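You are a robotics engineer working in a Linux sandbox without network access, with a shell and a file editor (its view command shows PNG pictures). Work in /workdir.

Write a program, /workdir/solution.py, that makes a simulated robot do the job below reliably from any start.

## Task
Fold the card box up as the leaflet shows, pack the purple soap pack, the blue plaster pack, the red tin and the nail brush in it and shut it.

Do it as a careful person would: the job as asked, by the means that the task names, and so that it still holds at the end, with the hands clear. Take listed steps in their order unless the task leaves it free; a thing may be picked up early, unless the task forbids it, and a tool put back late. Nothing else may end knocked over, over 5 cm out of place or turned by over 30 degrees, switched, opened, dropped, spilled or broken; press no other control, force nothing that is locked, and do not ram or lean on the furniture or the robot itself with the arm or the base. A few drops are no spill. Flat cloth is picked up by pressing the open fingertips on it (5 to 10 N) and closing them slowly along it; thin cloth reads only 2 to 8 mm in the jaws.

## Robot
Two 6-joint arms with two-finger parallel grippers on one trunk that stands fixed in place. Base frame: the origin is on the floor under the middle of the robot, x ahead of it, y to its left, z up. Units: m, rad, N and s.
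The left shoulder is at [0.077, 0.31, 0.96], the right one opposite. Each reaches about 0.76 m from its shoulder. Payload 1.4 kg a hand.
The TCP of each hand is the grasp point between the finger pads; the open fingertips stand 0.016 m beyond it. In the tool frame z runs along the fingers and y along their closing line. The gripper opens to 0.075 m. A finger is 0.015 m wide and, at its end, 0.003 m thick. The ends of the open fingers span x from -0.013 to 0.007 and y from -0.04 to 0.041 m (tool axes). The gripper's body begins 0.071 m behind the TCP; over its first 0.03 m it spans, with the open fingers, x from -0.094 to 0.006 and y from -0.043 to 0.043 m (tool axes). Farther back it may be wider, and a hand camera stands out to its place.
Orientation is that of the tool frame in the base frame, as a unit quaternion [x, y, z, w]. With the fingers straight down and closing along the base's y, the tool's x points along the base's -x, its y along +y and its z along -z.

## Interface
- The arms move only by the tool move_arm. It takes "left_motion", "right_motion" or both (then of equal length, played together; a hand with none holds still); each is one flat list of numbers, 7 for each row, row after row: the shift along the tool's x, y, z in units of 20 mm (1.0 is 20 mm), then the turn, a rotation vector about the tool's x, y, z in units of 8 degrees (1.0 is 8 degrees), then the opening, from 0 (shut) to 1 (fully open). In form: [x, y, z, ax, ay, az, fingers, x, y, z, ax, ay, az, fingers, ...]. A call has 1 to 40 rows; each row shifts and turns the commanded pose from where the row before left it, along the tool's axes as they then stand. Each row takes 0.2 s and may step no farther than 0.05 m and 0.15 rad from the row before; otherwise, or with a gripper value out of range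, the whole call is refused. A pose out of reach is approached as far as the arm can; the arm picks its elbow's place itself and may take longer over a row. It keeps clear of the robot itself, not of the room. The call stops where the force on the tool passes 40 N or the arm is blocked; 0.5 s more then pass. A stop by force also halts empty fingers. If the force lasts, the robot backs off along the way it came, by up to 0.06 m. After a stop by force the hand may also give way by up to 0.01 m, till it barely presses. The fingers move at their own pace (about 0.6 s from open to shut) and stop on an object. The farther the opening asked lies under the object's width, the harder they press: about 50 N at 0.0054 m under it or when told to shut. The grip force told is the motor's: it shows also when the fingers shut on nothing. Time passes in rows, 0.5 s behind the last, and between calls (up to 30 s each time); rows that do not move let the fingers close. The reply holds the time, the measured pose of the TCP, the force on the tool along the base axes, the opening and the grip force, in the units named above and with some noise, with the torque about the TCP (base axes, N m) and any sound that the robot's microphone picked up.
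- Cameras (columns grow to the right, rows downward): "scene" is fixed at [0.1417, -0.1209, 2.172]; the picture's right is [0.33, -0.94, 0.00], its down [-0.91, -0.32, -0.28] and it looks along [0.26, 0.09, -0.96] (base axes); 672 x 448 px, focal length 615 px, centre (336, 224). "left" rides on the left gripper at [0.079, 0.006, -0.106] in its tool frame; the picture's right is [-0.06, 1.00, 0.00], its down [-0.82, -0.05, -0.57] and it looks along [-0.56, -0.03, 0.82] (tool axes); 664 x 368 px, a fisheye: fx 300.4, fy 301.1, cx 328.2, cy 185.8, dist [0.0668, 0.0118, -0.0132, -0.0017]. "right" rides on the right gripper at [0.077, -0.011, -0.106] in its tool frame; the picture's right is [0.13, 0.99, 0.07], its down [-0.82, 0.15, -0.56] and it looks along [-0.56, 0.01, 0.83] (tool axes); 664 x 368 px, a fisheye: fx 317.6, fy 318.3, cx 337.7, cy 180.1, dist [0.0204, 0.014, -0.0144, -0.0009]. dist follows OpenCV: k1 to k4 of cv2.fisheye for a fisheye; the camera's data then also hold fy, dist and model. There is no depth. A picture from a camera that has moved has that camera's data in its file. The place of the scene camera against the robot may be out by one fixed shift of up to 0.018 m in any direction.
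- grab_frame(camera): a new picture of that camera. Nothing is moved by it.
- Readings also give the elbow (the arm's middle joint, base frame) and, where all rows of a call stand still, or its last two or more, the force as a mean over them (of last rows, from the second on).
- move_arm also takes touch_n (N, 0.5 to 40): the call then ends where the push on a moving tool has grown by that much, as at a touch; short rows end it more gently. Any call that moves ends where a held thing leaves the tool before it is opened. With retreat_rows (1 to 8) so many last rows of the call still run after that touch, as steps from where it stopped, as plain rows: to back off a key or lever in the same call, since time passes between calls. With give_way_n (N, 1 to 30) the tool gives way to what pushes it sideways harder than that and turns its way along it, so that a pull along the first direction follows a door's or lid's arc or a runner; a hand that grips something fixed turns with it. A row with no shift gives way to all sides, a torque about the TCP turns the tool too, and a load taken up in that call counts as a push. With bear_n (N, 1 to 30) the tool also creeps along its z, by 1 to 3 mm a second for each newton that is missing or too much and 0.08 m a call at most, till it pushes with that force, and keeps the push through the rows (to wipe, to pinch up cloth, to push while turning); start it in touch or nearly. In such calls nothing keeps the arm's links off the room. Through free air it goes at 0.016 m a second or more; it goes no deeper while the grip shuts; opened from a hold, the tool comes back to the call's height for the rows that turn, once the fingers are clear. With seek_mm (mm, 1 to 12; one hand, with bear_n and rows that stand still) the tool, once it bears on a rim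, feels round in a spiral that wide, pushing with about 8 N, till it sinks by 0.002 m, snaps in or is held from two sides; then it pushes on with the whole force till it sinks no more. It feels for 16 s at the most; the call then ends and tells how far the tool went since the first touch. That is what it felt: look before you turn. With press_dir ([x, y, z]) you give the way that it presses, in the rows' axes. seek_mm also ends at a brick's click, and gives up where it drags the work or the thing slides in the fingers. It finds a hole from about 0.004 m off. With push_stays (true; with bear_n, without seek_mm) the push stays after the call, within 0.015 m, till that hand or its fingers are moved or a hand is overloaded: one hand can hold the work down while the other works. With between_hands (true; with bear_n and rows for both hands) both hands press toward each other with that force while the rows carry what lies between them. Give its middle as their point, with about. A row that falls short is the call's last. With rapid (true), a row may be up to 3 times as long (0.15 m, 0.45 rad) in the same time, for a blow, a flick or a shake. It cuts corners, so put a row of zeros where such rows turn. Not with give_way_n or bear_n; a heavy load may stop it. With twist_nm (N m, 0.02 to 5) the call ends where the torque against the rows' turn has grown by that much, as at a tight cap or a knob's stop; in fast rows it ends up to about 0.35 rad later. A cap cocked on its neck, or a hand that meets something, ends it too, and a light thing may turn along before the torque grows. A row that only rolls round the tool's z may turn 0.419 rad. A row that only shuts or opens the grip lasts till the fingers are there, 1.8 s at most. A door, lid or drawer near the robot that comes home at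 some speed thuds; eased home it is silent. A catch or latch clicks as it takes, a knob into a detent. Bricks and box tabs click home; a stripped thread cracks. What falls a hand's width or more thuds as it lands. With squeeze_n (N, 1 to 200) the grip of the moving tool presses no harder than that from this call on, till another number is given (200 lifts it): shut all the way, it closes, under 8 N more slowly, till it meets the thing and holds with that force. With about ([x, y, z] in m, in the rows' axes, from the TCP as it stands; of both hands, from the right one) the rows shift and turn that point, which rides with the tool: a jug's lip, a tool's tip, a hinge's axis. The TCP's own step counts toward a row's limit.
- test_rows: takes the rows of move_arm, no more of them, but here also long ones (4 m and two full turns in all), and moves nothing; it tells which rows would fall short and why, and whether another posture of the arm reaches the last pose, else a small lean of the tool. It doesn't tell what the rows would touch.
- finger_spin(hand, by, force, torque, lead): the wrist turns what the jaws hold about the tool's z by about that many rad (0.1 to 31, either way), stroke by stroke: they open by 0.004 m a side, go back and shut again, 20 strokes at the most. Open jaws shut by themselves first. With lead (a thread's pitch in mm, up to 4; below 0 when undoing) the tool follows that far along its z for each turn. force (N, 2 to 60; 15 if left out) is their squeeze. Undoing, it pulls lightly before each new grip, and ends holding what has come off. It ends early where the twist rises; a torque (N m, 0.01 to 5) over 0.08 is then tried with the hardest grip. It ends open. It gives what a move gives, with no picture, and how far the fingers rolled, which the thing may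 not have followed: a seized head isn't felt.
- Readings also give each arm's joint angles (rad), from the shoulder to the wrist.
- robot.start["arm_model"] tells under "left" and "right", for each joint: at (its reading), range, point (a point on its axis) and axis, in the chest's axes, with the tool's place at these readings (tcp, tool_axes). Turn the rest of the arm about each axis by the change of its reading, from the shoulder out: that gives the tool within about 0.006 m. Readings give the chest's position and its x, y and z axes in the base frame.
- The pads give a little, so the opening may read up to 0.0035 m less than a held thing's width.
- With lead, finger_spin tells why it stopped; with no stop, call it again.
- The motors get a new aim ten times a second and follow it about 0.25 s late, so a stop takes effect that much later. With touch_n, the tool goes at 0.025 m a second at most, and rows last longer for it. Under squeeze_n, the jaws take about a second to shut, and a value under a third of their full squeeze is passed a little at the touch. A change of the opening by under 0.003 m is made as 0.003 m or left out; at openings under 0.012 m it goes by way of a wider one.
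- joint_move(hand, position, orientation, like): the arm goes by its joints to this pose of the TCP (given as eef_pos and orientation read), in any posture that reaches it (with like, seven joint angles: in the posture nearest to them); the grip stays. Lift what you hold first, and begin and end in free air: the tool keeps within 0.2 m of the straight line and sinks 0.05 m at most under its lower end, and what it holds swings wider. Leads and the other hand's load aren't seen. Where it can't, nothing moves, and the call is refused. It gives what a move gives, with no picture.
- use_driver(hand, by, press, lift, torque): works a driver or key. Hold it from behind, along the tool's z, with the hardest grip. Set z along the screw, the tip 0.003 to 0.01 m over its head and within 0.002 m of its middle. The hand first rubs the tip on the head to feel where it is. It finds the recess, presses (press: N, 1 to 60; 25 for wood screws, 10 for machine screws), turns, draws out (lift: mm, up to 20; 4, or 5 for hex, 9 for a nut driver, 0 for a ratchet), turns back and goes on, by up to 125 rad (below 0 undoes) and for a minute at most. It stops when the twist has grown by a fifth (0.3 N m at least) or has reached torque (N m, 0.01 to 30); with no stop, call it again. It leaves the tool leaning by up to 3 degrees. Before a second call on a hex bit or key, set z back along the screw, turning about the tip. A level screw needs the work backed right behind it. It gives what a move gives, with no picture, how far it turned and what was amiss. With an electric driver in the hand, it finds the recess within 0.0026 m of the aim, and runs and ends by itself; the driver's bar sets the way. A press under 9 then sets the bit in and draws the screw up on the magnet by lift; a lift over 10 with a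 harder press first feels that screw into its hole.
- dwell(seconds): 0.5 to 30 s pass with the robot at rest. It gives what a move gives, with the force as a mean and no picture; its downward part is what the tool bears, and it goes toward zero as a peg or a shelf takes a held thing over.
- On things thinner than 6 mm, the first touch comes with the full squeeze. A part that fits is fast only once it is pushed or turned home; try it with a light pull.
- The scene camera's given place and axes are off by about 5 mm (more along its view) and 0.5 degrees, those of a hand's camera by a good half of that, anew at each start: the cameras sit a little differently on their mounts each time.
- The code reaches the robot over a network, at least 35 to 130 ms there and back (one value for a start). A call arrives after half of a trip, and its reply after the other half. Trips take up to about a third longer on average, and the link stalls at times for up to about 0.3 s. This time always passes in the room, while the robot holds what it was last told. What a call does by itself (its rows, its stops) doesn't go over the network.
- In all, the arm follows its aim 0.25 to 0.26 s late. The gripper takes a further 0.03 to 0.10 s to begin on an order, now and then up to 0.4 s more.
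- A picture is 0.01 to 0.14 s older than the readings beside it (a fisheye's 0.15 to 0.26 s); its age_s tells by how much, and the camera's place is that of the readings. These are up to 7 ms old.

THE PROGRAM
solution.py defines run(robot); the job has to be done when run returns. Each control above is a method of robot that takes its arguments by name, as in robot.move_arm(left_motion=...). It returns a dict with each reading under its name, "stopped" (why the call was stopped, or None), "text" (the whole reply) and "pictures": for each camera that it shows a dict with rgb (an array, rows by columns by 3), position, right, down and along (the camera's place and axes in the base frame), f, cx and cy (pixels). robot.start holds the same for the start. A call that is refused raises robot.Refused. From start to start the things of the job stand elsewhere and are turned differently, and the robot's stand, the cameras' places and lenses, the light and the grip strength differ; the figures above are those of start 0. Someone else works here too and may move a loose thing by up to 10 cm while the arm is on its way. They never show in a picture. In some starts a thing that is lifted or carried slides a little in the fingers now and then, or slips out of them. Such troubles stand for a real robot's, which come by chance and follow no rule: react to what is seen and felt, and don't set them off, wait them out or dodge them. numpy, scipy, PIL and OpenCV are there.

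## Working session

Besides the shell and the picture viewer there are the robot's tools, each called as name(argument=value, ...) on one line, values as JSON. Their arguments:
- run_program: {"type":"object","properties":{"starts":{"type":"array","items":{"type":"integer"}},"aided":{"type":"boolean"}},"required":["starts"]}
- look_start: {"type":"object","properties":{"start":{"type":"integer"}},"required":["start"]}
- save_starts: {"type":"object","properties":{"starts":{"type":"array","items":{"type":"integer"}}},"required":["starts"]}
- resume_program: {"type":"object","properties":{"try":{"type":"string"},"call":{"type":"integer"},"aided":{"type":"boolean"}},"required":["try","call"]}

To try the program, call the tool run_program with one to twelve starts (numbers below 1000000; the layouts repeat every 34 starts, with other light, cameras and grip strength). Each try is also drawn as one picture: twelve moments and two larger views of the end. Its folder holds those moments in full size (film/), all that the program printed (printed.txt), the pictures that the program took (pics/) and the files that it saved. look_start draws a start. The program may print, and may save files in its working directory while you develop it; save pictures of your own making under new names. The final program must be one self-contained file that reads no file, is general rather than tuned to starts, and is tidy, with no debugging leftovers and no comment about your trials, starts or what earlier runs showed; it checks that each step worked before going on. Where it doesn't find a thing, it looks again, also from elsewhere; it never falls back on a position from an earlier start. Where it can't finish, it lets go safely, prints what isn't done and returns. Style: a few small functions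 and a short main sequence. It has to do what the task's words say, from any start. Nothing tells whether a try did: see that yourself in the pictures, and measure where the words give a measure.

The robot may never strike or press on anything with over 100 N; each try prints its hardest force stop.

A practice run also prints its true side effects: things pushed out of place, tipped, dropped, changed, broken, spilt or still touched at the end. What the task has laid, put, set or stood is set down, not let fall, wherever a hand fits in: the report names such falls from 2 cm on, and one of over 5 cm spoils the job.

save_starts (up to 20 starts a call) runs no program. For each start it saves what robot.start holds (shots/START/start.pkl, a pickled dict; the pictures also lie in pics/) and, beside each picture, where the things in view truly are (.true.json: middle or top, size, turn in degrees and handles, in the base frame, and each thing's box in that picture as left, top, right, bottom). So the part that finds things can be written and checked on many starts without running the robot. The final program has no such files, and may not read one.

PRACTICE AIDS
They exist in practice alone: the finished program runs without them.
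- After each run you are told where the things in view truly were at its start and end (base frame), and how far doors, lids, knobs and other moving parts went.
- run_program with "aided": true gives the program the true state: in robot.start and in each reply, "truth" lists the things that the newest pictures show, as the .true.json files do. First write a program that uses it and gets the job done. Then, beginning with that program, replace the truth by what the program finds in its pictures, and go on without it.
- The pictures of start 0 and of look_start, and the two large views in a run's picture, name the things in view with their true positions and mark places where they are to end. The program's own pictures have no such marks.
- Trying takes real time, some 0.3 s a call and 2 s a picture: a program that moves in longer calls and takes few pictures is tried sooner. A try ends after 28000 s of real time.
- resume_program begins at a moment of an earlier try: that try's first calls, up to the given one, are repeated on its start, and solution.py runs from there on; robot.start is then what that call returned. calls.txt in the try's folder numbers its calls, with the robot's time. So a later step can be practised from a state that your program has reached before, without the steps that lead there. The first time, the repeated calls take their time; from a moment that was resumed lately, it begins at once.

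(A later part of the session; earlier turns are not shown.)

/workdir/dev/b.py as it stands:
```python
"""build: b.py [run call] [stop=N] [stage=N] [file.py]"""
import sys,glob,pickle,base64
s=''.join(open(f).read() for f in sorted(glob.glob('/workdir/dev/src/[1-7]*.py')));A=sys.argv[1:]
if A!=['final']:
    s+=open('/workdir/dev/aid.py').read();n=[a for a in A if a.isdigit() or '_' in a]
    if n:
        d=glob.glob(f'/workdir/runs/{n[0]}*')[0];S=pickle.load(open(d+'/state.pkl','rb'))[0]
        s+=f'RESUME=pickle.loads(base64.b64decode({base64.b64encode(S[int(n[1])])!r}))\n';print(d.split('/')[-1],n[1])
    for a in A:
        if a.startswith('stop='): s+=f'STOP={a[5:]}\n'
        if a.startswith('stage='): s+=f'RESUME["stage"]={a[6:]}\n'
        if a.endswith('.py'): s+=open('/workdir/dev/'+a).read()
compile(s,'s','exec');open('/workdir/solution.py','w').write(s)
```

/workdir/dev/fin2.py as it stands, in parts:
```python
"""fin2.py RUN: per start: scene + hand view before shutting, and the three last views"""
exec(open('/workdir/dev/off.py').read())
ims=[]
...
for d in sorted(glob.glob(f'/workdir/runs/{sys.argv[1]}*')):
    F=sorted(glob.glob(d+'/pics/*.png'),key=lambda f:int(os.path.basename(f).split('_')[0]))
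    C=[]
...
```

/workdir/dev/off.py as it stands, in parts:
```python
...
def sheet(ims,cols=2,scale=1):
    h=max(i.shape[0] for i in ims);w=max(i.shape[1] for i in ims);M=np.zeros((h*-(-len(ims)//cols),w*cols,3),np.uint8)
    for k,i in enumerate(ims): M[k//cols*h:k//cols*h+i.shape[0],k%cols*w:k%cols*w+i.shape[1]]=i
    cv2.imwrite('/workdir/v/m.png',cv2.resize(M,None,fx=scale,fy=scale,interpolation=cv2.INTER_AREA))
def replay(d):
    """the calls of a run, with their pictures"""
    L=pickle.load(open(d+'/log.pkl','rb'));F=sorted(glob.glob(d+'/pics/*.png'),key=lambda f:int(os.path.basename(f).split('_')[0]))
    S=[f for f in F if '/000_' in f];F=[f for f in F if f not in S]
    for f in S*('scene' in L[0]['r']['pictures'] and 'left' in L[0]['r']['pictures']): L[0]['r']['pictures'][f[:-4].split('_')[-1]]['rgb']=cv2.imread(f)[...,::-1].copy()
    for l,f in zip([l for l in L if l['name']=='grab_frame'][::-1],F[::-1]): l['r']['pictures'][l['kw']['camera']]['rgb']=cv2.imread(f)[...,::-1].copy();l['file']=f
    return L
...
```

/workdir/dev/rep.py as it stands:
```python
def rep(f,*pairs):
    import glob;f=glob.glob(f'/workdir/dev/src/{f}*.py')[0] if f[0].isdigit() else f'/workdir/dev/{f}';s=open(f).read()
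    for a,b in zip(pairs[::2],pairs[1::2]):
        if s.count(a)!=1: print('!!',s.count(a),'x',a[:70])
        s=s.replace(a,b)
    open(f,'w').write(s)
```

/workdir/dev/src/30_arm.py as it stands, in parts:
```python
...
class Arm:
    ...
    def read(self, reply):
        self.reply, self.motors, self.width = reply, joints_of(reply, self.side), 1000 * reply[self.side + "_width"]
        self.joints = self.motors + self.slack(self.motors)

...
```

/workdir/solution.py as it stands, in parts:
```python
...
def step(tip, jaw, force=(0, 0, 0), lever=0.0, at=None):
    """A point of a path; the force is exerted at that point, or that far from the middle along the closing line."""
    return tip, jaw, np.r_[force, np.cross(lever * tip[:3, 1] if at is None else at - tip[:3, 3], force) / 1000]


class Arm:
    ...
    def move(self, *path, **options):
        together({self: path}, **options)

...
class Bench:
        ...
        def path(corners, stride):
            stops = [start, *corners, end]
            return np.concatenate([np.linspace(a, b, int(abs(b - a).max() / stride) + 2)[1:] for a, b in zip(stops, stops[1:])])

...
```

```bash
cd /workdir/dev; cat > /tmp/ed.py <<'E'
import sys; sys.path.insert(0,'/workdir/dev')
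from rep import rep
rep('75','    arm.move(step(pick, item.wide), pace=10)\n','    arm.move(step(pick, item.wide, -Z), pace=10)  # the light push lets the fingertips sink toward the table, for a deep grip\n')
rep('75','[step(drop, 0, -Z)]','[step(drop, 0, -2 * Z)]')
E
./py /tmp/ed.py && ./py b.py final && diff old/final13.py ../solution.py; timeout 120 ./py /tmp/t2.py; cp -r src old/src14; cp ../solution.py old/final14.py; md5sum ../solution.py
```

```text
1731c1731
<     arm.move(step(pick, item.wide), pace=10)
---
>     arm.move(step(pick, item.wide, -Z), pace=10)  # the light push lets the fingertips sink toward the table, for a deep grip
1734c1734
<     for path, pace, slack in (([step(tip, 0) for tip in flight], 20, 12), ([step(drop, 0, -Z)], 8, item.size[1] - 8)):
---
>     for path, pace, slack in (([step(tip, 0) for tip in flight], 20, 12), ([step(drop, 0, -2 * Z)], 8, item.size[1] - 8)):
unused ['run']
[492.01902492 -58.64362492 757.24078421] 155.19810811250332 [ 756.         -225.          755.74078421] [332.5          0.         755.74078421] (510, 760)
The box is not folded, packed or shut: the blank isn't in sight
02d4df6695162cc563507ff050367765  ../solution.py
```

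```bash
cd /workdir; md5sum solution.py dev/old/final14.py; ls runs | tail -3
```

```text
02d4df6695162cc563507ff050367765  solution.py
02d4df6695162cc563507ff050367765  dev/old/final14.py
122_start482
123_start482
124_start482
```

run_program(starts=[482,526,527,528,529,530,533,534,535,539,542,550])

```text
start 482: the program ran to its end; ended at 2351 s after 991 calls; force stops 0; side effects: none; picture: runs/125_start482/film.png
truly, at the start (base frame, m): card box middle [0.492, -0.163, 0.746], turned -1.0 degrees; purple soap pack middle [0.463, -0.412, 0.756], turned 9.0 degrees; card box inside top [0.492, -0.161, 0.748], turned -1.0 degrees; blue plaster pack middle [0.456, 0.275, 0.755], turned -30.0 degrees; red tin middle [0.627, 0.299, 0.755], turned -129.0 degrees; nail brush middle [0.592, -0.463, 0.756], turned 90.0 degrees; card box left front ear middle [0.369, -0.269, 0.746], turned to -0.0 degrees (shut 90.0, open 0.0); card box inner wall middle [0.49, -0.328, 0.746], turned to -0.0 degrees (shut 90.0, open 0.0); card box lid flap middle [0.495, 0.144, 0.746], turned to 0.0 degrees (shut 90.0, open 0.0); card box wall top middle [0.491, -0.299, 0.746], turned to -0.0 degrees (shut 90.0, open 0.0); card box front wall middle [0.491, -0.27, 0.746], turned to -0.0 degrees (shut 90.0, open 0.0); card box left lid wing middle [0.382, 0.05, 0.746], turned to 0.0 degrees (shut 90.0, open 0.0); card box left side middle [0.37, -0.162, 0.746], turned to 0.0 degrees (shut 90.0, open 0.0)
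truly, at the end (base frame, m): card box wall top middle [0.444, -0.133, 0.798], turned to 80.5 degrees (shut 90.0, open 0.0); card box front wall middle [0.445, -0.136, 0.772], turned to 89.5 degrees (shut 90.0, open 0.0); card box inner wall middle [0.443, -0.13, 0.773], turned to 98.7 degrees (shut 90.0, open 0.0)
truly, parts that move: card box left front ear turns from 90 (shut) to 0 (open) degrees: -0 at the start, -22.1 to 146.6 on the way, 89.6 at the end; card box inner wall turns from 90 (shut) to 0 (open) degrees: -0 at the start, -0.1 to 109 on the way, 98.7 at the end; card box lid flap turns from 90 (shut) to 0 (open) degrees: 0 at the start, 0 to 106.1 on the way, 85 at the end; card box wall top turns from 90 (shut) to 0 (open) degrees: -0 at the start, -0 to 90.4 on the way, 80.5 at the end; card box front wall turns from 90 (shut) to 0 (open) degrees: -0 at the start, -0 to 89.9 on the way, 89.5 at the end; card box left lid wing turns from 90 (shut) to 0 (open) degrees: 0 at the start, 0 to 165.5 on the way, 99.2 at the end; card box left side turns from 90 (shut) to 0 (open) degrees: 0 at the start, 0 to 144.1 on the way, 90.3 at the end; card box lid turns from 90 (shut) to 0 (open) degrees: 0 at the start, -1.6 to 94.7 on the way, 94.7 at the end
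pack the tin: the tin is not in the hand
pack the tin: the tin is not in the hand
pack the tin: the tin is not in the hand
pack the tin: the tin is not in the hand

start 526: the program ran to its end; ended at 1877 s after 784 calls; force stops 0; side effects: none; picture: runs/125_start526/film.png
truly, at the start (base frame, m): card box middle [0.412, -0.129, 0.742], turned 1.0 degrees; purple soap pack middle [0.484, 0.269, 0.752], turned 66.0 degrees; card box inside top [0.412, -0.127, 0.744], turned 1.0 degrees; blue plaster pack middle [0.373, -0.433, 0.75], turned -16.0 degrees; red tin middle [0.596, 0.329, 0.75], turned -70.0 degrees; nail brush middle [0.553, -0.408, 0.752], turned 9.0 degrees; card box left lid wing middle [0.297, 0.082, 0.742], turned to 0.0 degrees (shut 90.0, open 0.0); card box left front ear middle [0.291, -0.238, 0.742], turned to -0.0 degrees (shut 90.0, open 0.0); card box left back ear middle [0.289, -0.024, 0.742], turned to 0.0 degrees (shut 90.0, open 0.0); card box front wall middle [0.413, -0.236, 0.742], turned to -0.0 degrees (shut 90.0, open 0.0); card box wall top middle [0.414, -0.265, 0.742], turned to -0.0 degrees (shut 90.0, open 0.0); card box left side middle [0.29, -0.131, 0.742], turned to 0.0 degrees (shut 90.0, open 0.0); card box inner wall middle [0.414, -0.294, 0.742], turned to -0.0 degrees (shut 90.0, open 0.0); card box lid middle [0.409, 0.08, 0.742], turned to 0.0 degrees (shut 90.0, open 0.0); card box lid flap middle [0.408, 0.178, 0.742], turned to 0.0 degrees (shut 90.0, open 0.0); card box back wall middle [0.411, -0.022, 0.742], turned to -0.0 degrees (shut 90.0, open 0.0)
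truly, at the end (base frame, m): card box wall top middle [0.435, -0.144, 0.794], turned to 82.2 degrees (shut 90.0, open 0.0); card box front wall middle [0.435, -0.148, 0.768], turned to 89.5 degrees (shut 90.0, open 0.0); card box inner wall middle [0.434, -0.141, 0.769], turned to 97.0 degrees (shut 90.0, open 0.0)
truly, parts that move: card box left lid wing turns from 90 (shut) to 0 (open) degrees: 0 at the start, 0 to 155.3 on the way, 92.9 at the end; card box left front ear turns from 90 (shut) to 0 (open) degrees: -0 at the start, -30.5 to 146.4 on the way, 89.6 at the end; card box left back ear turns from 90 (shut) to 0 (open) degrees: 0 at the start, -30.4 to 153.9 on the way, 89.5 at the end; card box front wall turns from 90 (shut) to 0 (open) degrees: -0 at the start, -0 to 89.9 on the way, 89.5 at the end; card box wall top turns from 90 (shut) to 0 (open) degrees: -0 at the start, -0 to 100.8 on the way, 82.2 at the end; card box left side turns from 90 (shut) to 0 (open) degrees: 0 at the start, 0 to 147.4 on the way, 91.1 at the end; card box inner wall turns from 90 (shut) to 0 (open) degrees: -0 at the start, -0 to 108.5 on the way, 97 at the end; card box lid turns from 90 (shut) to 0 (open) degrees: 0 at the start, -4 to 94.7 on the way, 94.7 at the end

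start 527: the program ran to its end; ended at 2135 s after 909 calls; force stops 0; side effects: none; picture: runs/125_start527/film.png
truly, at the start (base frame, m): card box middle [0.479, -0.245, 0.735], turned 16.0 degrees; purple soap pack middle [0.292, -0.458, 0.744], turned 59.0 degrees; card box inside top [0.479, -0.243, 0.736], turned 16.0 degrees; blue plaster pack middle [0.421, 0.318, 0.743], turned -138.0 degrees; red tin middle [0.651, 0.075, 0.743], turned -138.0 degrees; nail brush middle [0.454, -0.594, 0.745], turned -113.0 degrees; card box left side middle [0.362, -0.279, 0.735], turned to 0.0 degrees (shut 90.0, open 0.0); card box left back ear middle [0.333, -0.176, 0.735], turned to 0.0 degrees (shut 90.0, open 0.0); card box left front ear middle [0.392, -0.382, 0.735], turned to -0.0 degrees (shut 90.0, open 0.0); card box left lid wing middle [0.314, -0.071, 0.735], turned to 0.0 degrees (shut 90.0, open 0.0); card box back wall middle [0.45, -0.142, 0.735], turned to -0.0 degrees (shut 90.0, open 0.0); card box front wall middle [0.509, -0.348, 0.735], turned to -0.0 degrees (shut 90.0, open 0.0); card box wall top middle [0.517, -0.376, 0.735], turned to -0.0 degrees (shut 90.0, open 0.0); card box inner wall middle [0.524, -0.403, 0.735], turned to -0.0 degrees (shut 90.0, open 0.0); card box lid middle [0.422, -0.044, 0.735], turned to 0.0 degrees (shut 90.0, open 0.0); card box right side middle [0.597, -0.212, 0.735], turned to 0.0 degrees (shut 90.0, open 0.0)
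truly, at the end (base frame, m): card box inside top [0.424, -0.058, 0.736], turned 10.0 degrees; card box wall top middle [0.438, -0.137, 0.787], turned to 80.8 degrees (shut 90.0, open 0.0); card box front wall middle [0.439, -0.14, 0.761], turned to 89.5 degrees (shut 90.0, open 0.0); card box inner wall middle [0.438, -0.133, 0.762], turned to 98.3 degrees (shut 90.0, open 0.0)
truly, parts that move: card box left side turns from 90 (shut) to 0 (open) degrees: 0 at the start, 0 to 146.8 on the way, 91.2 at the end; card box left back ear turns from 90 (shut) to 0 (open) degrees: 0 at the start, -25.8 to 154.8 on the way, 90.4 at the end; card box left front ear turns from 90 (shut) to 0 (open) degrees: -0 at the start, -25.5 to 150.5 on the way, 89.6 at the end; card box left lid wing turns from 90 (shut) to 0 (open) degrees: 0 at the start, 0 to 172 on the way, 103.2 at the end; card box back wall turns from 90 (shut) to 0 (open) degrees: -0 at the start, -1.7 to 90.5 on the way, 87.7 at the end; card box front wall turns from 90 (shut) to 0 (open) degrees: -0 at the start, -0 to 89.9 on the way, 89.5 at the end; card box wall top turns from 90 (shut) to 0 (open) degrees: -0 at the start, -0.1 to 91.6 on the way, 80.8 at the end; card box inner wall turns from 90 (shut) to 0 (open) degrees: -0 at the start, -0 to 108.8 on the way, 98.3 at the end
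fold ('side', 1): the fingers lost the card's edge
pack the soap pack: the soap pack is not in the hand

start 528: the program ran to its end; ended at 2138 s after 908 calls; force stops 0; side effects: none; picture: runs/125_start528/film.png
truly, at the start (base frame, m): card box middle [0.501, -0.159, 0.734], turned -5.0 degrees; purple soap pack middle [0.468, -0.43, 0.744], turned -42.0 degrees; card box inside top [0.501, -0.157, 0.735], turned -5.0 degrees; blue plaster pack middle [0.639, 0.282, 0.743], turned 79.0 degrees; red tin middle [0.528, -0.502, 0.742], turned -31.0 degrees; nail brush middle [0.523, 0.247, 0.743], turned 52.0 degrees; card box left front ear middle [0.37, -0.256, 0.734], turned to -0.0 degrees (shut 90.0, open 0.0); card box left side middle [0.379, -0.149, 0.734], turned to 0.0 degrees (shut 90.0, open 0.0); card box front wall middle [0.492, -0.266, 0.734], turned to -0.0 degrees (shut 90.0, open 0.0); card box wall top middle [0.49, -0.294, 0.734], turned to -0.0 degrees (shut 90.0, open 0.0); card box inner wall middle [0.487, -0.323, 0.734], turned to -0.0 degrees (shut 90.0, open 0.0); card box left back ear middle [0.388, -0.042, 0.734], turned to 0.0 degrees (shut 90.0, open 0.0); card box back wall middle [0.51, -0.052, 0.734], turned to -0.0 degrees (shut 90.0, open 0.0); card box right front ear middle [0.614, -0.276, 0.734], turned to -0.0 degrees (shut 90.0, open 0.0); card box right side middle [0.623, -0.169, 0.734], turned to 0.0 degrees (shut 90.0, open 0.0); card box lid flap middle [0.526, 0.147, 0.734], turned to 0.0 degrees (shut 90.0, open 0.0)
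truly, at the end (base frame, m): card box middle [0.417, -0.059, 0.734], turned -6.0 degrees; card box inside top [0.417, -0.058, 0.735], turned -6.0 degrees; card box wall top middle [0.409, -0.138, 0.785], turned to 83.0 degrees (shut 90.0, open 0.0); card box front wall middle [0.409, -0.141, 0.759], turned to 89.5 degrees (shut 90.0, open 0.0); card box inner wall middle [0.409, -0.134, 0.76], turned to 96.2 degrees (shut 90.0, open 0.0); card box lid flap middle [0.41, -0.129, 0.757], turned to 85.1 degrees (shut 90.0, open 0.0)
truly, parts that move: card box left front ear turns from 90 (shut) to 0 (open) degrees: -0 at the start, -23.3 to 146.9 on the way, 89.6 at the end; card box left side turns from 90 (shut) to 0 (open) degrees: 0 at the start, 0 to 146.1 on the way, 90.7 at the end; card box front wall turns from 90 (shut) to 0 (open) degrees: -0 at the start, -0 to 90 on the way, 89.5 at the end; card box wall top turns from 90 (shut) to 0 (open) degrees: -0 at the start, -0 to 100.9 on the way, 83 at the end; card box inner wall turns from 90 (shut) to 0 (open) degrees: -0 at the start, -0 to 109 on the way, 96.2 at the end; card box left back ear turns from 90 (shut) to 0 (open) degrees: 0 at the start, -23.6 to 154.9 on the way, 89.5 at the end; card box back wall turns from 90 (shut) to 0 (open) degrees: -0 at the start, -1.7 to 90.5 on the way, 87.7 at the end; card box right front ear turns from 90 (shut) to 0 (open) degrees: -0 at the start, -6.7 to 139.9 on the way, 89.6 at the end
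fold ('ear', -1, 1): no hand gets there
pack the soap pack: the soap pack is not in the hand

start 529: the program ran to its end; ended at 2057 s after 867 calls; force stops 0; side effects: none; picture: runs/125_start529/film.png
truly, at the start (base frame, m): card box middle [0.325, -0.075, 0.75], turned -8.0 degrees; purple soap pack middle [0.627, -0.396, 0.76], turned -156.0 degrees; card box inside top [0.326, -0.073, 0.752], turned -8.0 degrees; blue plaster pack middle [0.447, 0.342, 0.759], turned -40.0 degrees; red tin middle [0.314, -0.331, 0.758], turned -60.0 degrees; nail brush middle [0.364, 0.328, 0.759], turned 92.0 degrees; card box front wall middle [0.31, -0.181, 0.75], turned to -0.0 degrees (shut 90.0, open 0.0); card box wall top middle [0.306, -0.21, 0.75], turned to -0.0 degrees (shut 90.0, open 0.0); card box inner wall middle [0.302, -0.238, 0.75], turned to -0.0 degrees (shut 90.0, open 0.0); card box left front ear middle [0.189, -0.164, 0.75], turned to -0.0 degrees (shut 90.0, open 0.0); card box left side middle [0.205, -0.058, 0.75], turned to 0.0 degrees (shut 90.0, open 0.0); card box right front ear middle [0.431, -0.199, 0.75], turned to -0.0 degrees (shut 90.0, open 0.0); card box right side middle [0.446, -0.092, 0.75], turned to 0.0 degrees (shut 90.0, open 0.0); card box left back ear middle [0.22, 0.048, 0.75], turned to 0.0 degrees (shut 90.0, open 0.0); card box left lid wing middle [0.245, 0.151, 0.75], turned to 0.0 degrees (shut 90.0, open 0.0); card box back wall middle [0.341, 0.031, 0.75], turned to -0.0 degrees (shut 90.0, open 0.0)
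truly, at the end (base frame, m): card box wall top middle [0.441, -0.156, 0.802], turned to 80.0 degrees (shut 90.0, open 0.0); card box front wall middle [0.442, -0.16, 0.776], turned to 89.5 degrees (shut 90.0, open 0.0); card box inner wall middle [0.441, -0.153, 0.777], turned to 99.0 degrees (shut 90.0, open 0.0)
truly, parts that move: card box front wall turns from 90 (shut) to 0 (open) degrees: -0 at the start, -0 to 89.9 on the way, 89.5 at the end; card box wall top turns from 90 (shut) to 0 (open) degrees: -0 at the start, -0 to 87.4 on the way, 80 at the end; card box inner wall turns from 90 (shut) to 0 (open) degrees: -0 at the start, -0 to 108.8 on the way, 99 at the end; card box left front ear turns from 90 (shut) to 0 (open) degrees: -0 at the start, -14 to 143.3 on the way, 89.6 at the end; card box left side turns from 90 (shut) to 0 (open) degrees: 0 at the start, 0 to 142.8 on the way, 91 at the end; card box right front ear turns from 90 (shut) to 0 (open) degrees: -0 at the start, -6.5 to 139.3 on the way, 89.6 at the end; card box right side turns from 90 (shut) to 0 (open) degrees: 0 at the start, 0 to 139 on the way, 88.7 at the end; card box left back ear turns from 90 (shut) to 0 (open) degrees: 0 at the start, -14.2 to 156.4 on the way, 90.7 at the end

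start 530: the program ran to its end; ended at 1895 s after 787 calls; force stops 0; side effects: red tin was let fall 3 cm into its place; picture: runs/125_start530/film.png
truly, at the start (base frame, m): card box middle [0.394, -0.087, 0.735], turned -5.0 degrees; purple soap pack middle [0.582, 0.311, 0.744], turned -35.0 degrees; card box inside top [0.394, -0.085, 0.736], turned -5.0 degrees; blue plaster pack middle [0.374, -0.417, 0.743], turned 160.0 degrees; red tin middle [0.357, 0.355, 0.744], turned -2.0 degrees; nail brush middle [0.444, -0.497, 0.744], turned -8.0 degrees; card box front wall middle [0.384, -0.194, 0.735], turned to -0.0 degrees (shut 90.0, open 0.0); card box wall top middle [0.381, -0.222, 0.735], turned to -0.0 degrees (shut 90.0, open 0.0); card box inner wall middle [0.378, -0.251, 0.735], turned to -0.0 degrees (shut 90.0, open 0.0); card box left front ear middle [0.262, -0.182, 0.735], turned to -0.0 degrees (shut 90.0, open 0.0); card box left side middle [0.272, -0.075, 0.735], turned to -0.0 degrees (shut 90.0, open 0.0); card box right front ear middle [0.505, -0.205, 0.735], turned to -0.0 degrees (shut 90.0, open 0.0); card box right side middle [0.516, -0.098, 0.735], turned to 0.0 degrees (shut 90.0, open 0.0); card box back wall middle [0.404, 0.02, 0.735], turned to -0.0 degrees (shut 90.0, open 0.0); card box left back ear middle [0.283, 0.031, 0.735], turned to 0.0 degrees (shut 90.0, open 0.0); card box right back ear middle [0.525, 0.008, 0.735], turned to 0.0 degrees (shut 90.0, open 0.0)
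truly, at the end (base frame, m): card box inside top [0.452, -0.062, 0.736], turned -3.0 degrees; card box wall top middle [0.448, -0.142, 0.786], turned to 80.1 degrees (shut 90.0, open 0.0); card box front wall middle [0.448, -0.146, 0.76], turned to 89.5 degrees (shut 90.0, open 0.0); card box inner wall middle [0.448, -0.139, 0.762], turned to 98.9 degrees (shut 90.0, open 0.0)
truly, parts that move: card box front wall turns from 90 (shut) to 0 (open) degrees: -0 at the start, -0 to 89.9 on the way, 89.5 at the end; card box wall top turns from 90 (shut) to 0 (open) degrees: -0 at the start, -0 to 90.3 on the way, 80.1 at the end; card box inner wall turns from 90 (shut) to 0 (open) degrees: -0 at the start, -0 to 109.3 on the way, 98.9 at the end; card box left front ear turns from 90 (shut) to 0 (open) degrees: -0 at the start, -34.2 to 147.1 on the way, 89.6 at the end; card box left side turns from 90 (shut) to 0 (open) degrees: -0 at the start, -0 to 148.2 on the way, 89.7 at the end; card box right front ear turns from 90 (shut) to 0 (open) degrees: -0 at the start, -6.1 to 143 on the way, 89.6 at the end; card box right side turns from 90 (shut) to 0 (open) degrees: 0 at the start, 0 to 138.7 on the way, 91.5 at the end; card box back wall turns from 90 (shut) to 0 (open) degrees: -0 at the start, -1.9 to 90.6 on the way, 87.8 at the end

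start 533: the program ran to its end; ended at 2050 s after 827 calls; force stops 0; side effects: none; picture: runs/125_start533/film.png
truly, at the start (base frame, m): card box middle [0.364, -0.043, 0.742], turned -42.0 degrees; purple soap pack middle [0.631, -0.402, 0.752], turned -116.0 degrees; card box inside top [0.365, -0.041, 0.743], turned -42.0 degrees; blue plaster pack middle [0.373, -0.419, 0.75], turned -138.0 degrees; red tin middle [0.716, 0.259, 0.75], turned 158.0 degrees; nail brush middle [0.325, 0.267, 0.751], turned -11.0 degrees; card box left back ear middle [0.343, 0.118, 0.742], turned to 0.0 degrees (shut 90.0, open 0.0); card box left side middle [0.272, 0.039, 0.742], turned to 0.0 degrees (shut 90.0, open 0.0); card box back wall middle [0.435, 0.038, 0.742], turned to -0.0 degrees (shut 90.0, open 0.0); card box left lid wing middle [0.421, 0.19, 0.742], turned to 0.0 degrees (shut 90.0, open 0.0); card box left front ear middle [0.201, -0.042, 0.742], turned to -0.0 degrees (shut 90.0, open 0.0); card box lid middle [0.503, 0.114, 0.742], turned to 0.0 degrees (shut 90.0, open 0.0); card box front wall middle [0.292, -0.123, 0.742], turned to -0.0 degrees (shut 90.0, open 0.0); card box wall top middle [0.273, -0.144, 0.742], turned to -0.0 degrees (shut 90.0, open 0.0); card box right back ear middle [0.526, -0.044, 0.742], turned to 0.0 degrees (shut 90.0, open 0.0); card box right side middle [0.455, -0.124, 0.742], turned to 0.0 degrees (shut 90.0, open 0.0)
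truly, at the end (base frame, m): card box middle [0.42, -0.07, 0.742], turned 2.0 degrees; card box wall top middle [0.423, -0.149, 0.793], turned to 79.5 degrees (shut 90.0, open 0.0); card box front wall middle [0.424, -0.152, 0.767], turned to 89.5 degrees (shut 90.0, open 0.0); card box inner wall middle [0.423, -0.145, 0.769], turned to 99.6 degrees (shut 90.0, open 0.0)
truly, parts that move: card box left back ear turns from 90 (shut) to 0 (open) degrees: 0 at the start, -23.9 to 153.9 on the way, 89.9 at the end; card box left side turns from 90 (shut) to 0 (open) degrees: 0 at the start, 0 to 144.7 on the way, 89.7 at the end; card box back wall turns from 90 (shut) to 0 (open) degrees: -0 at the start, -1.7 to 90.5 on the way, 87.8 at the end; card box left lid wing turns from 90 (shut) to 0 (open) degrees: 0 at the start, 0 to 172 on the way, 102.9 at the end; card box left front ear turns from 90 (shut) to 0 (open) degrees: -0 at the start, -24 to 140.6 on the way, 89.6 at the end; card box lid turns from 90 (shut) to 0 (open) degrees: 0 at the start, -1.2 to 94.7 on the way, 94.7 at the end; card box front wall turns from 90 (shut) to 0 (open) degrees: -0 at the start, -0 to 89.9 on the way, 89.5 at the end; card box wall top turns from 90 (shut) to 0 (open) degrees: -0 at the start, -0 to 101.3 on the way, 79.5 at the end
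pack the nail brush: the nail brush is not in the hand

start 534: the program ran to its end; ended at 2219 s after 960 calls; force stops 0; side effects: none; picture: runs/125_start534/film.png
truly, at the start (base frame, m): card box middle [0.476, -0.07, 0.739], turned -14.0 degrees; purple soap pack middle [0.378, -0.401, 0.749], turned -57.0 degrees; card box inside top [0.477, -0.068, 0.741], turned -14.0 degrees; blue plaster pack middle [0.72, 0.234, 0.747], turned 165.0 degrees; red tin middle [0.374, -0.516, 0.747], turned -87.0 degrees; nail brush middle [0.675, 0.044, 0.749], turned 73.0 degrees; card box left front ear middle [0.331, -0.144, 0.739], turned to -0.0 degrees (shut 90.0, open 0.0); card box inner wall middle [0.435, -0.229, 0.739], turned to -0.0 degrees (shut 90.0, open 0.0); card box wall top middle [0.442, -0.202, 0.739], turned to -0.0 degrees (shut 90.0, open 0.0); card box front wall middle [0.45, -0.174, 0.739], turned to -0.0 degrees (shut 90.0, open 0.0); card box left side middle [0.358, -0.04, 0.739], turned to 0.0 degrees (shut 90.0, open 0.0); card box right front ear middle [0.568, -0.204, 0.739], turned to -0.0 degrees (shut 90.0, open 0.0); card box lid flap middle [0.552, 0.227, 0.739], turned to 0.0 degrees (shut 90.0, open 0.0); card box left lid wing middle [0.421, 0.164, 0.739], turned to 0.0 degrees (shut 90.0, open 0.0); card box left back ear middle [0.384, 0.064, 0.739], turned to 0.0 degrees (shut 90.0, open 0.0); card box right side middle [0.595, -0.1, 0.739], turned to 0.0 degrees (shut 90.0, open 0.0)
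truly, at the end (base frame, m): card box inside top [0.424, -0.091, 0.741], turned 2.0 degrees; card box wall top middle [0.427, -0.171, 0.791], turned to 80.6 degrees (shut 90.0, open 0.0); card box front wall middle [0.427, -0.175, 0.765], turned to 89.5 degrees (shut 90.0, open 0.0); card box inner wall middle [0.427, -0.167, 0.766], turned to 98.5 degrees (shut 90.0, open 0.0); card box left side middle [0.328, -0.097, 0.765], turned to 91.2 degrees (shut 90.0, open 0.0)
truly, parts that move: card box left front ear turns from 90 (shut) to 0 (open) degrees: -0 at the start, -29.7 to 145.9 on the way, 89.6 at the end; card box inner wall turns from 90 (shut) to 0 (open) degrees: -0 at the start, -0 to 109 on the way, 98.5 at the end; card box wall top turns from 90 (shut) to 0 (open) degrees: -0 at the start, -0 to 88.9 on the way, 80.6 at the end; card box front wall turns from 90 (shut) to 0 (open) degrees: -0 at the start, -0 to 89.9 on the way, 89.5 at the end; card box left side turns from 90 (shut) to 0 (open) degrees: 0 at the start, 0 to 147.2 on the way, 91.2 at the end; card box right front ear turns from 90 (shut) to 0 (open) degrees: -0 at the start, -5.6 to 145.3 on the way, 89.6 at the end; card box lid flap turns from 90 (shut) to 0 (open) degrees: 0 at the start, 0 to 107 on the way, 85.1 at the end; card box left lid wing turns from 90 (shut) to 0 (open) degrees: 0 at the start, 0 to 172 on the way, 103.2 at the end
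pack the soap pack: the soap pack is not in the hand

start 535: the program ran to its end; ended at 1923 s after 820 calls; force stops 0; side effects: none; picture: runs/125_start535/film.png
truly, at the start (base frame, m): card box middle [0.433, -0.203, 0.737], turned 34.0 degrees; purple soap pack middle [0.292, -0.56, 0.746], turned -116.0 degrees; card box inside top [0.432, -0.202, 0.738], turned 34.0 degrees; blue plaster pack middle [0.332, -0.46, 0.746], turned 178.0 degrees; red tin middle [0.472, 0.105, 0.746], turned 160.0 degrees; nail brush middle [0.568, -0.034, 0.747], turned 169.0 degrees; card box left front ear middle [0.392, -0.361, 0.737], turned to -0.0 degrees (shut 90.0, open 0.0); card box left side middle [0.332, -0.272, 0.737], turned to 0.0 degrees (shut 90.0, open 0.0); card box left back ear middle [0.272, -0.183, 0.737], turned to 0.0 degrees (shut 90.0, open 0.0); card box front wall middle [0.493, -0.292, 0.737], turned to -0.0 degrees (shut 90.0, open 0.0); card box wall top middle [0.51, -0.316, 0.737], turned to -0.0 degrees (shut 90.0, open 0.0); card box inner wall middle [0.525, -0.34, 0.737], turned to -0.0 degrees (shut 90.0, open 0.0); card box back wall middle [0.373, -0.115, 0.737], turned to -0.0 degrees (shut 90.0, open 0.0); card box left lid wing middle [0.222, -0.09, 0.737], turned to 0.0 degrees (shut 90.0, open 0.0); card box lid flap middle [0.262, 0.051, 0.737], turned to 0.0 degrees (shut 90.0, open 0.0); card box right lid wing middle [0.407, 0.035, 0.737], turned to 0.0 degrees (shut 90.0, open 0.0)
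truly, at the end (base frame, m): card box inside top [0.45, -0.061, 0.738], turned 9.0 degrees; card box wall top middle [0.462, -0.14, 0.789], turned to 80.6 degrees (shut 90.0, open 0.0); card box front wall middle [0.463, -0.144, 0.763], turned to 89.5 degrees (shut 90.0, open 0.0)
truly, parts that move: card box left front ear turns from 90 (shut) to 0 (open) degrees: -0 at the start, -26.8 to 146.8 on the way, 89.6 at the end; card box left side turns from 90 (shut) to 0 (open) degrees: 0 at the start, 0 to 145.8 on the way, 90.9 at the end; card box left back ear turns from 90 (shut) to 0 (open) degrees: 0 at the start, -26.8 to 156.2 on the way, 90 at the end; card box front wall turns from 90 (shut) to 0 (open) degrees: -0 at the start, -0 to 89.9 on the way, 89.5 at the end; card box wall top turns from 90 (shut) to 0 (open) degrees: -0 at the start, -0 to 99.1 on the way, 80.6 at the end; card box inner wall turns from 90 (shut) to 0 (open) degrees: -0 at the start, -0 to 108.9 on the way, 98.5 at the end; card box back wall turns from 90 (shut) to 0 (open) degrees: -0 at the start, -1.7 to 90.6 on the way, 87.7 at the end; card box left lid wing turns from 90 (shut) to 0 (open) degrees: 0 at the start, 0 to 155.5 on the way, 93 at the end

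start 539: the program ran to its end; ended at 2326 s after 986 calls; force stops 0; side effects: none; picture: runs/125_start539/film.png
truly, at the start (base frame, m): card box middle [0.495, -0.173, 0.742], turned -30.0 degrees; purple soap pack middle [0.627, -0.5, 0.752], turned 27.0 degrees; card box inside top [0.496, -0.172, 0.743], turned -30.0 degrees; blue plaster pack middle [0.509, 0.226, 0.751], turned 51.0 degrees; red tin middle [0.466, -0.493, 0.751], turned -31.0 degrees; nail brush middle [0.747, 0.191, 0.751], turned 2.0 degrees; card box left back ear middle [0.441, -0.02, 0.742], turned to 0.0 degrees (shut 90.0, open 0.0); card box left side middle [0.389, -0.113, 0.742], turned to 0.0 degrees (shut 90.0, open 0.0); card box left lid wing middle [0.503, 0.067, 0.742], turned to 0.0 degrees (shut 90.0, open 0.0); card box left front ear middle [0.336, -0.207, 0.742], turned to -0.0 degrees (shut 90.0, open 0.0); card box inner wall middle [0.414, -0.317, 0.742], turned to -0.0 degrees (shut 90.0, open 0.0); card box wall top middle [0.428, -0.292, 0.742], turned to -0.0 degrees (shut 90.0, open 0.0); card box back wall middle [0.548, -0.08, 0.742], turned to -0.0 degrees (shut 90.0, open 0.0); card box lid middle [0.598, 0.009, 0.742], turned to 0.0 degrees (shut 90.0, open 0.0); card box front wall middle [0.442, -0.267, 0.742], turned to -0.0 degrees (shut 90.0, open 0.0); card box lid flap middle [0.646, 0.094, 0.742], turned to 0.0 degrees (shut 90.0, open 0.0)
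truly, at the end (base frame, m): card box middle [0.423, -0.029, 0.742], turned -17.0 degrees; card box inside top [0.423, -0.028, 0.743], turned -17.0 degrees; card box wall top middle [0.4, -0.105, 0.794], turned to 80.8 degrees (shut 90.0, open 0.0); card box front wall middle [0.399, -0.108, 0.768], turned to 89.5 degrees (shut 90.0, open 0.0); card box inner wall middle [0.401, -0.101, 0.769], turned to 98.3 degrees (shut 90.0, open 0.0); card box lid flap middle [0.402, -0.097, 0.765], turned to 85.2 degrees (shut 90.0, open 0.0)
truly, parts that move: card box left back ear turns from 90 (shut) to 0 (open) degrees: 0 at the start, -19.9 to 155.5 on the way, 90.2 at the end; card box left side turns from 90 (shut) to 0 (open) degrees: 0 at the start, 0 to 143.2 on the way, 89.7 at the end; card box left lid wing turns from 90 (shut) to 0 (open) degrees: 0 at the start, 0 to 162.5 on the way, 97.4 at the end; card box left front ear turns from 90 (shut) to 0 (open) degrees: -0 at the start, -19.9 to 154.5 on the way, 89.6 at the end; card box inner wall turns from 90 (shut) to 0 (open) degrees: -0 at the start, -0 to 109.1 on the way, 98.3 at the end; card box wall top turns from 90 (shut) to 0 (open) degrees: -0 at the start, -0 to 100.2 on the way, 80.8 at the end; card box back wall turns from 90 (shut) to 0 (open) degrees: -0 at the start, -1.5 to 90.5 on the way, 87.9 at the end; card box lid turns from 90 (shut) to 0 (open) degrees: 0 at the start, -1.5 to 94.6 on the way, 94.6 at the end
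pack the tin: the tin is not in the hand

start 542: the program ran to its end; ended at 2042 s after 828 calls; force stops 0; side effects: none; picture: runs/125_start542/film.png
truly, at the start (base frame, m): card box middle [0.508, -0.152, 0.741], turned 15.0 degrees; purple soap pack middle [0.424, 0.215, 0.75], turned -29.0 degrees; card box inside top [0.507, -0.151, 0.743], turned 15.0 degrees; blue plaster pack middle [0.439, -0.42, 0.749], turned -70.0 degrees; red tin middle [0.657, 0.275, 0.749], turned -130.0 degrees; nail brush middle [0.316, -0.46, 0.752], turned -139.0 degrees; card box left lid wing middle [0.346, 0.025, 0.741], turned to 0.0 degrees (shut 90.0, open 0.0); card box left back ear middle [0.363, -0.08, 0.741], turned to 0.0 degrees (shut 90.0, open 0.0); card box left side middle [0.389, -0.183, 0.741], turned to 0.0 degrees (shut 90.0, open 0.0); card box left front ear middle [0.417, -0.287, 0.741], turned to -0.0 degrees (shut 90.0, open 0.0); card box lid middle [0.455, 0.05, 0.741], turned to 0.0 degrees (shut 90.0, open 0.0); card box lid flap middle [0.43, 0.145, 0.741], turned to 0.0 degrees (shut 90.0, open 0.0); card box back wall middle [0.481, -0.048, 0.741], turned to -0.0 degrees (shut 90.0, open 0.0); card box front wall middle [0.535, -0.256, 0.741], turned to -0.0 degrees (shut 90.0, open 0.0); card box wall top middle [0.542, -0.284, 0.741], turned to -0.0 degrees (shut 90.0, open 0.0); card box inner wall middle [0.549, -0.312, 0.741], turned to -0.0 degrees (shut 90.0, open 0.0)
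truly, at the end (base frame, m): card box wall top middle [0.475, -0.13, 0.793], turned to 80.4 degrees (shut 90.0, open 0.0)
truly, parts that move: card box left lid wing turns from 90 (shut) to 0 (open) degrees: 0 at the start, 0 to 172 on the way, 103.2 at the end; card box left back ear turns from 90 (shut) to 0 (open) degrees: 0 at the start, -18.6 to 154.9 on the way, 89.5 at the end; card box left side turns from 90 (shut) to 0 (open) degrees: 0 at the start, 0 to 144.2 on the way, 91.2 at the end; card box left front ear turns from 90 (shut) to 0 (open) degrees: -0 at the start, -18.3 to 143.9 on the way, 89.6 at the end; card box lid turns from 90 (shut) to 0 (open) degrees: 0 at the start, -1.1 to 94.7 on the way, 94.7 at the end; card box lid flap turns from 90 (shut) to 0 (open) degrees: 0 at the start, 0 to 107.3 on the way, 85.1 at the end; card box back wall turns from 90 (shut) to 0 (open) degrees: -0 at the start, -1.7 to 90.5 on the way, 87.7 at the end; card box front wall turns from 90 (shut) to 0 (open) degrees: -0 at the start, -0 to 89.9 on the way, 89.5 at the end

start 550: the program ran to its end; ended at 2054 s after 883 calls; force stops 0; side effects: none; picture: runs/125_start550/film.png
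truly, at the start (base frame, m): card box middle [0.492, -0.163, 0.746], turned -1.0 degrees; purple soap pack middle [0.463, -0.412, 0.756], turned 9.0 degrees; card box inside top [0.492, -0.161, 0.748], turned -1.0 degrees; blue plaster pack middle [0.456, 0.275, 0.755], turned -30.0 degrees; red tin middle [0.627, 0.299, 0.755], turned -129.0 degrees; nail brush middle [0.592, -0.463, 0.756], turned 90.0 degrees; card box left front ear middle [0.369, -0.269, 0.746], turned to -0.0 degrees (shut 90.0, open 0.0); card box left side middle [0.37, -0.162, 0.746], turned to 0.0 degrees (shut 90.0, open 0.0); card box left lid wing middle [0.382, 0.05, 0.746], turned to 0.0 degrees (shut 90.0, open 0.0); card box left back ear middle [0.371, -0.055, 0.746], turned to 0.0 degrees (shut 90.0, open 0.0); card box front wall middle [0.491, -0.27, 0.746], turned to -0.0 degrees (shut 90.0, open 0.0); card box wall top middle [0.491, -0.299, 0.746], turned to -0.0 degrees (shut 90.0, open 0.0); card box inner wall middle [0.49, -0.328, 0.746], turned to -0.0 degrees (shut 90.0, open 0.0); card box lid middle [0.494, 0.046, 0.746], turned to 0.0 degrees (shut 90.0, open 0.0); card box back wall middle [0.493, -0.056, 0.746], turned to -0.0 degrees (shut 90.0, open 0.0); card box lid flap middle [0.495, 0.144, 0.746], turned to 0.0 degrees (shut 90.0, open 0.0)
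truly, at the end (base frame, m): card box inside top [0.429, -0.076, 0.748], turned 5.0 degrees; card box wall top middle [0.436, -0.156, 0.798], turned to 81.1 degrees (shut 90.0, open 0.0); card box front wall middle [0.436, -0.159, 0.772], turned to 89.5 degrees (shut 90.0, open 0.0); card box inner wall middle [0.435, -0.152, 0.773], turned to 98.0 degrees (shut 90.0, open 0.0); card box lid flap middle [0.435, -0.147, 0.77], turned to 85.0 degrees (shut 90.0, open 0.0)
truly, parts that move: card box left front ear turns from 90 (shut) to 0 (open) degrees: -0 at the start, -25.5 to 143.6 on the way, 89.6 at the end; card box left side turns from 90 (shut) to 0 (open) degrees: 0 at the start, 0 to 146.8 on the way, 90.9 at the end; card box left lid wing turns from 90 (shut) to 0 (open) degrees: 0 at the start, 0 to 172 on the way, 103.1 at the end; card box left back ear turns from 90 (shut) to 0 (open) degrees: 0 at the start, -25.8 to 150.9 on the way, 90.1 at the end; card box front wall turns from 90 (shut) to 0 (open) degrees: -0 at the start, -0 to 89.9 on the way, 89.5 at the end; card box wall top turns from 90 (shut) to 0 (open) degrees: -0 at the start, -0 to 101.7 on the way, 81.1 at the end; card box inner wall turns from 90 (shut) to 0 (open) degrees: -0 at the start, -0 to 109.3 on the way, 98 at the end; card box lid turns from 90 (shut) to 0 (open) degrees: 0 at the start, -1.5 to 94.7 on the way, 94.7 at the end
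pack the soap pack: the soap pack is not in the hand
```

```bash
cd /workdir/dev; ./py fin2.py '125_start[45][825]'; cp ../v/m.png ../v/m1.png; ./py fin2.py '125_start5[34]'; cp ../v/m.png ../v/m2.png
cat > /tmp/z.py <<'E'
exec(open('/workdir/dev/off.py').read())
def go(s,t0,t1,crop,name,cams=('scene',)):
    d='/workdir/runs/125_start'+s
    F=[f for f in sorted(glob.glob(d+'/pics/*.png'),key=lambda f:int(os.path.basename(f).split('_')[0])) if '/000_' not in f]
    A=[l.split() for l in open(d+'/calls.txt') if l[0].isdigit()];G=[l for l in A if l[3]=='grab_frame']
    print(s,*(f'{a[0]}:{float(a[1])-float(p[1]):.1f}{a[3][0]}' for p,a in zip(A,A[1:]) if t0<float(a[1])<t1))
    ims=[]
    for g,f in zip(G,F):
        if t0<float(g[1])<t1 and any(c in f for c in cams):
            im=cv2.imread(f)[crop].copy();cv2.putText(im,g[0]+' '+g[1]+' '+os.path.basename(f)[:4],(5,22),0,.7,(255,255,255),2);ims.append(im)
    sheet(ims,5,320/ims[0].shape[1]);os.rename('/workdir/v/m.png',f'/workdir/v/{name}.png')
go('482',1790,2200,np.s_[110:400,20:420],'m3')
go('530',1700,1800,np.s_[:,:],'m4',('scene','left'))
E
./py /tmp/z.py
```

```text
482 735:3.9m 736:2.0m 737:1.4m 738:3.4m 739:6.5m 740:3.0m 741:1.4m 742:1.9m 743:0.1g 744:0.1g 745:4.5m 746:0.1g 747:0.2g 748:0.1g 749:4.7m 750:1.1d 751:0.1g 752:0.1g 753:0.1g 754:3.5m 755:1.8m 756:1.4m 757:3.7m 758:8.5m 759:3.0m 760:1.9m 761:2.1m 762:0.1g 763:0.2g 764:6.7m 765:0.1g 766:0.4g 767:0.2g 768:4.6m 769:1.1d 770:0.1g 771:0.1g 772:0.1g 773:3.7m 774:1.8m 775:1.4m 776:3.3m 777:2.9m 778:5.6m 779:1.8m 780:1.9m 781:4.6m 782:0.9j 783:1.5m 784:0.8j 785:1.1d 786:0.1g 787:0.1g 788:0.1g 789:10.0g 790:0.1g 791:0.1g 792:5.4m 793:1.1d 794:0.1g 795:2.8m 796:1.2d 797:0.1g 798:4.5m 799:4.7m 800:1.1d 801:0.1g 802:2.9m 803:1.1d 804:0.1g 805:4.5m 806:4.8m 807:1.0d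 808:0.2g 809:0.1g 810:0.1g 811:4.8m 812:1.9m 813:1.4m 814:3.0m 815:4.5m 816:4.7m 817:1.8m 818:3.0m 819:6.5m 820:1.0j 821:1.4m 822:0.8j 823:1.1d 824:0.1g 825:0.1g 826:0.2g 827:9.8g 828:0.2g 829:0.1g 830:4.5m 831:1.1d 832:0.2g 833:2.8m 834:1.1d 835:0.2g 836:4.5m 837:4.5m 838:1.1d 839:0.1g 840:2.8m 841:1.2d 842:0.1g 843:4.5m 844:3.8m 845:1.1d 846:0.1g 847:0.2g 848:0.0g 849:4.4m 850:1.8m 851:1.4m 852:6.0m 853:1.9m 854:2.8m 855:3.7m 856:1.1d 857:0.2g 858:0.1g 859:0.1g 860:10.2g 861:0.1g 862:0.1g 863:4.9m 864:1.1d 865:0.2g 866:2.9m 867:1.1d 868:0.1g 869:4.5m 870:4.5m 871:1.1d 872:0.1g 873:2.9m 874:1.1d 875:0.1g 876:4.5m 877:3.6m 878:1.1d 879:0.1g 880:0.1g 881:0.1g 882:4.7m 883:2.1m 884:1.4m 885:3.0m 886:3.7m 887:4.8m 888:1.8m 889:2.2m 890:6.5m 891:0.9j 892:1.4m 893:0.8j 894:1.1d 895:0.1g 896:0.1g 897:0.1g 898:12.4g 899:0.1g 900:0.1g 901:4.7m 902:1.1d 903:0.1g 904:2.9m 905:1.1d 906:0.1g 907:4.5m 908:4.5m 909:1.1d 910:0.1g 911:2.9m 912:1.1d 913:0.1g 914:4.5m 915:4.7m 916:1.1d 917:0.1g 918:0.2g 919:0.1g 920:7.3m 921:1.8m 922:1.4m 923:3.1m 924:6.0m 925:3.4m 926:1.2m 927:2.0m 928:0.1g 929:0.1g
530 702:2.7m 703:1.4m 704:2.0m 705:0.0g 706:0.1g 707:5.9m 708:0.0g 709:0.1g 710:0.1g 711:4.8m 712:1.0d 713:0.1g 714:0.0g 715:0.1g 716:7.4m 717:1.7m 718:1.6m 719:2.6m 720:7.2m 721:3.4m 722:1.3m 723:2.0m 724:0.1g 725:0.0g 726:6.1m 727:0.0g 728:0.1g 729:0.1g 730:4.5m 731:1.1d 732:0.0g 733:0.1g 734:0.1g 735:4.0m 736:1.8m 737:1.4m 738:3.8m 739:8.0m 740:3.7m 741:1.4m 742:2.0m 743:0.0g 744:0.1g 745:6.3m 746:0.0g 747:0.1g 748:0.1g 749:6.6m 750:1.1d 751:0.0g 752:0.1g 753:0.0g
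```

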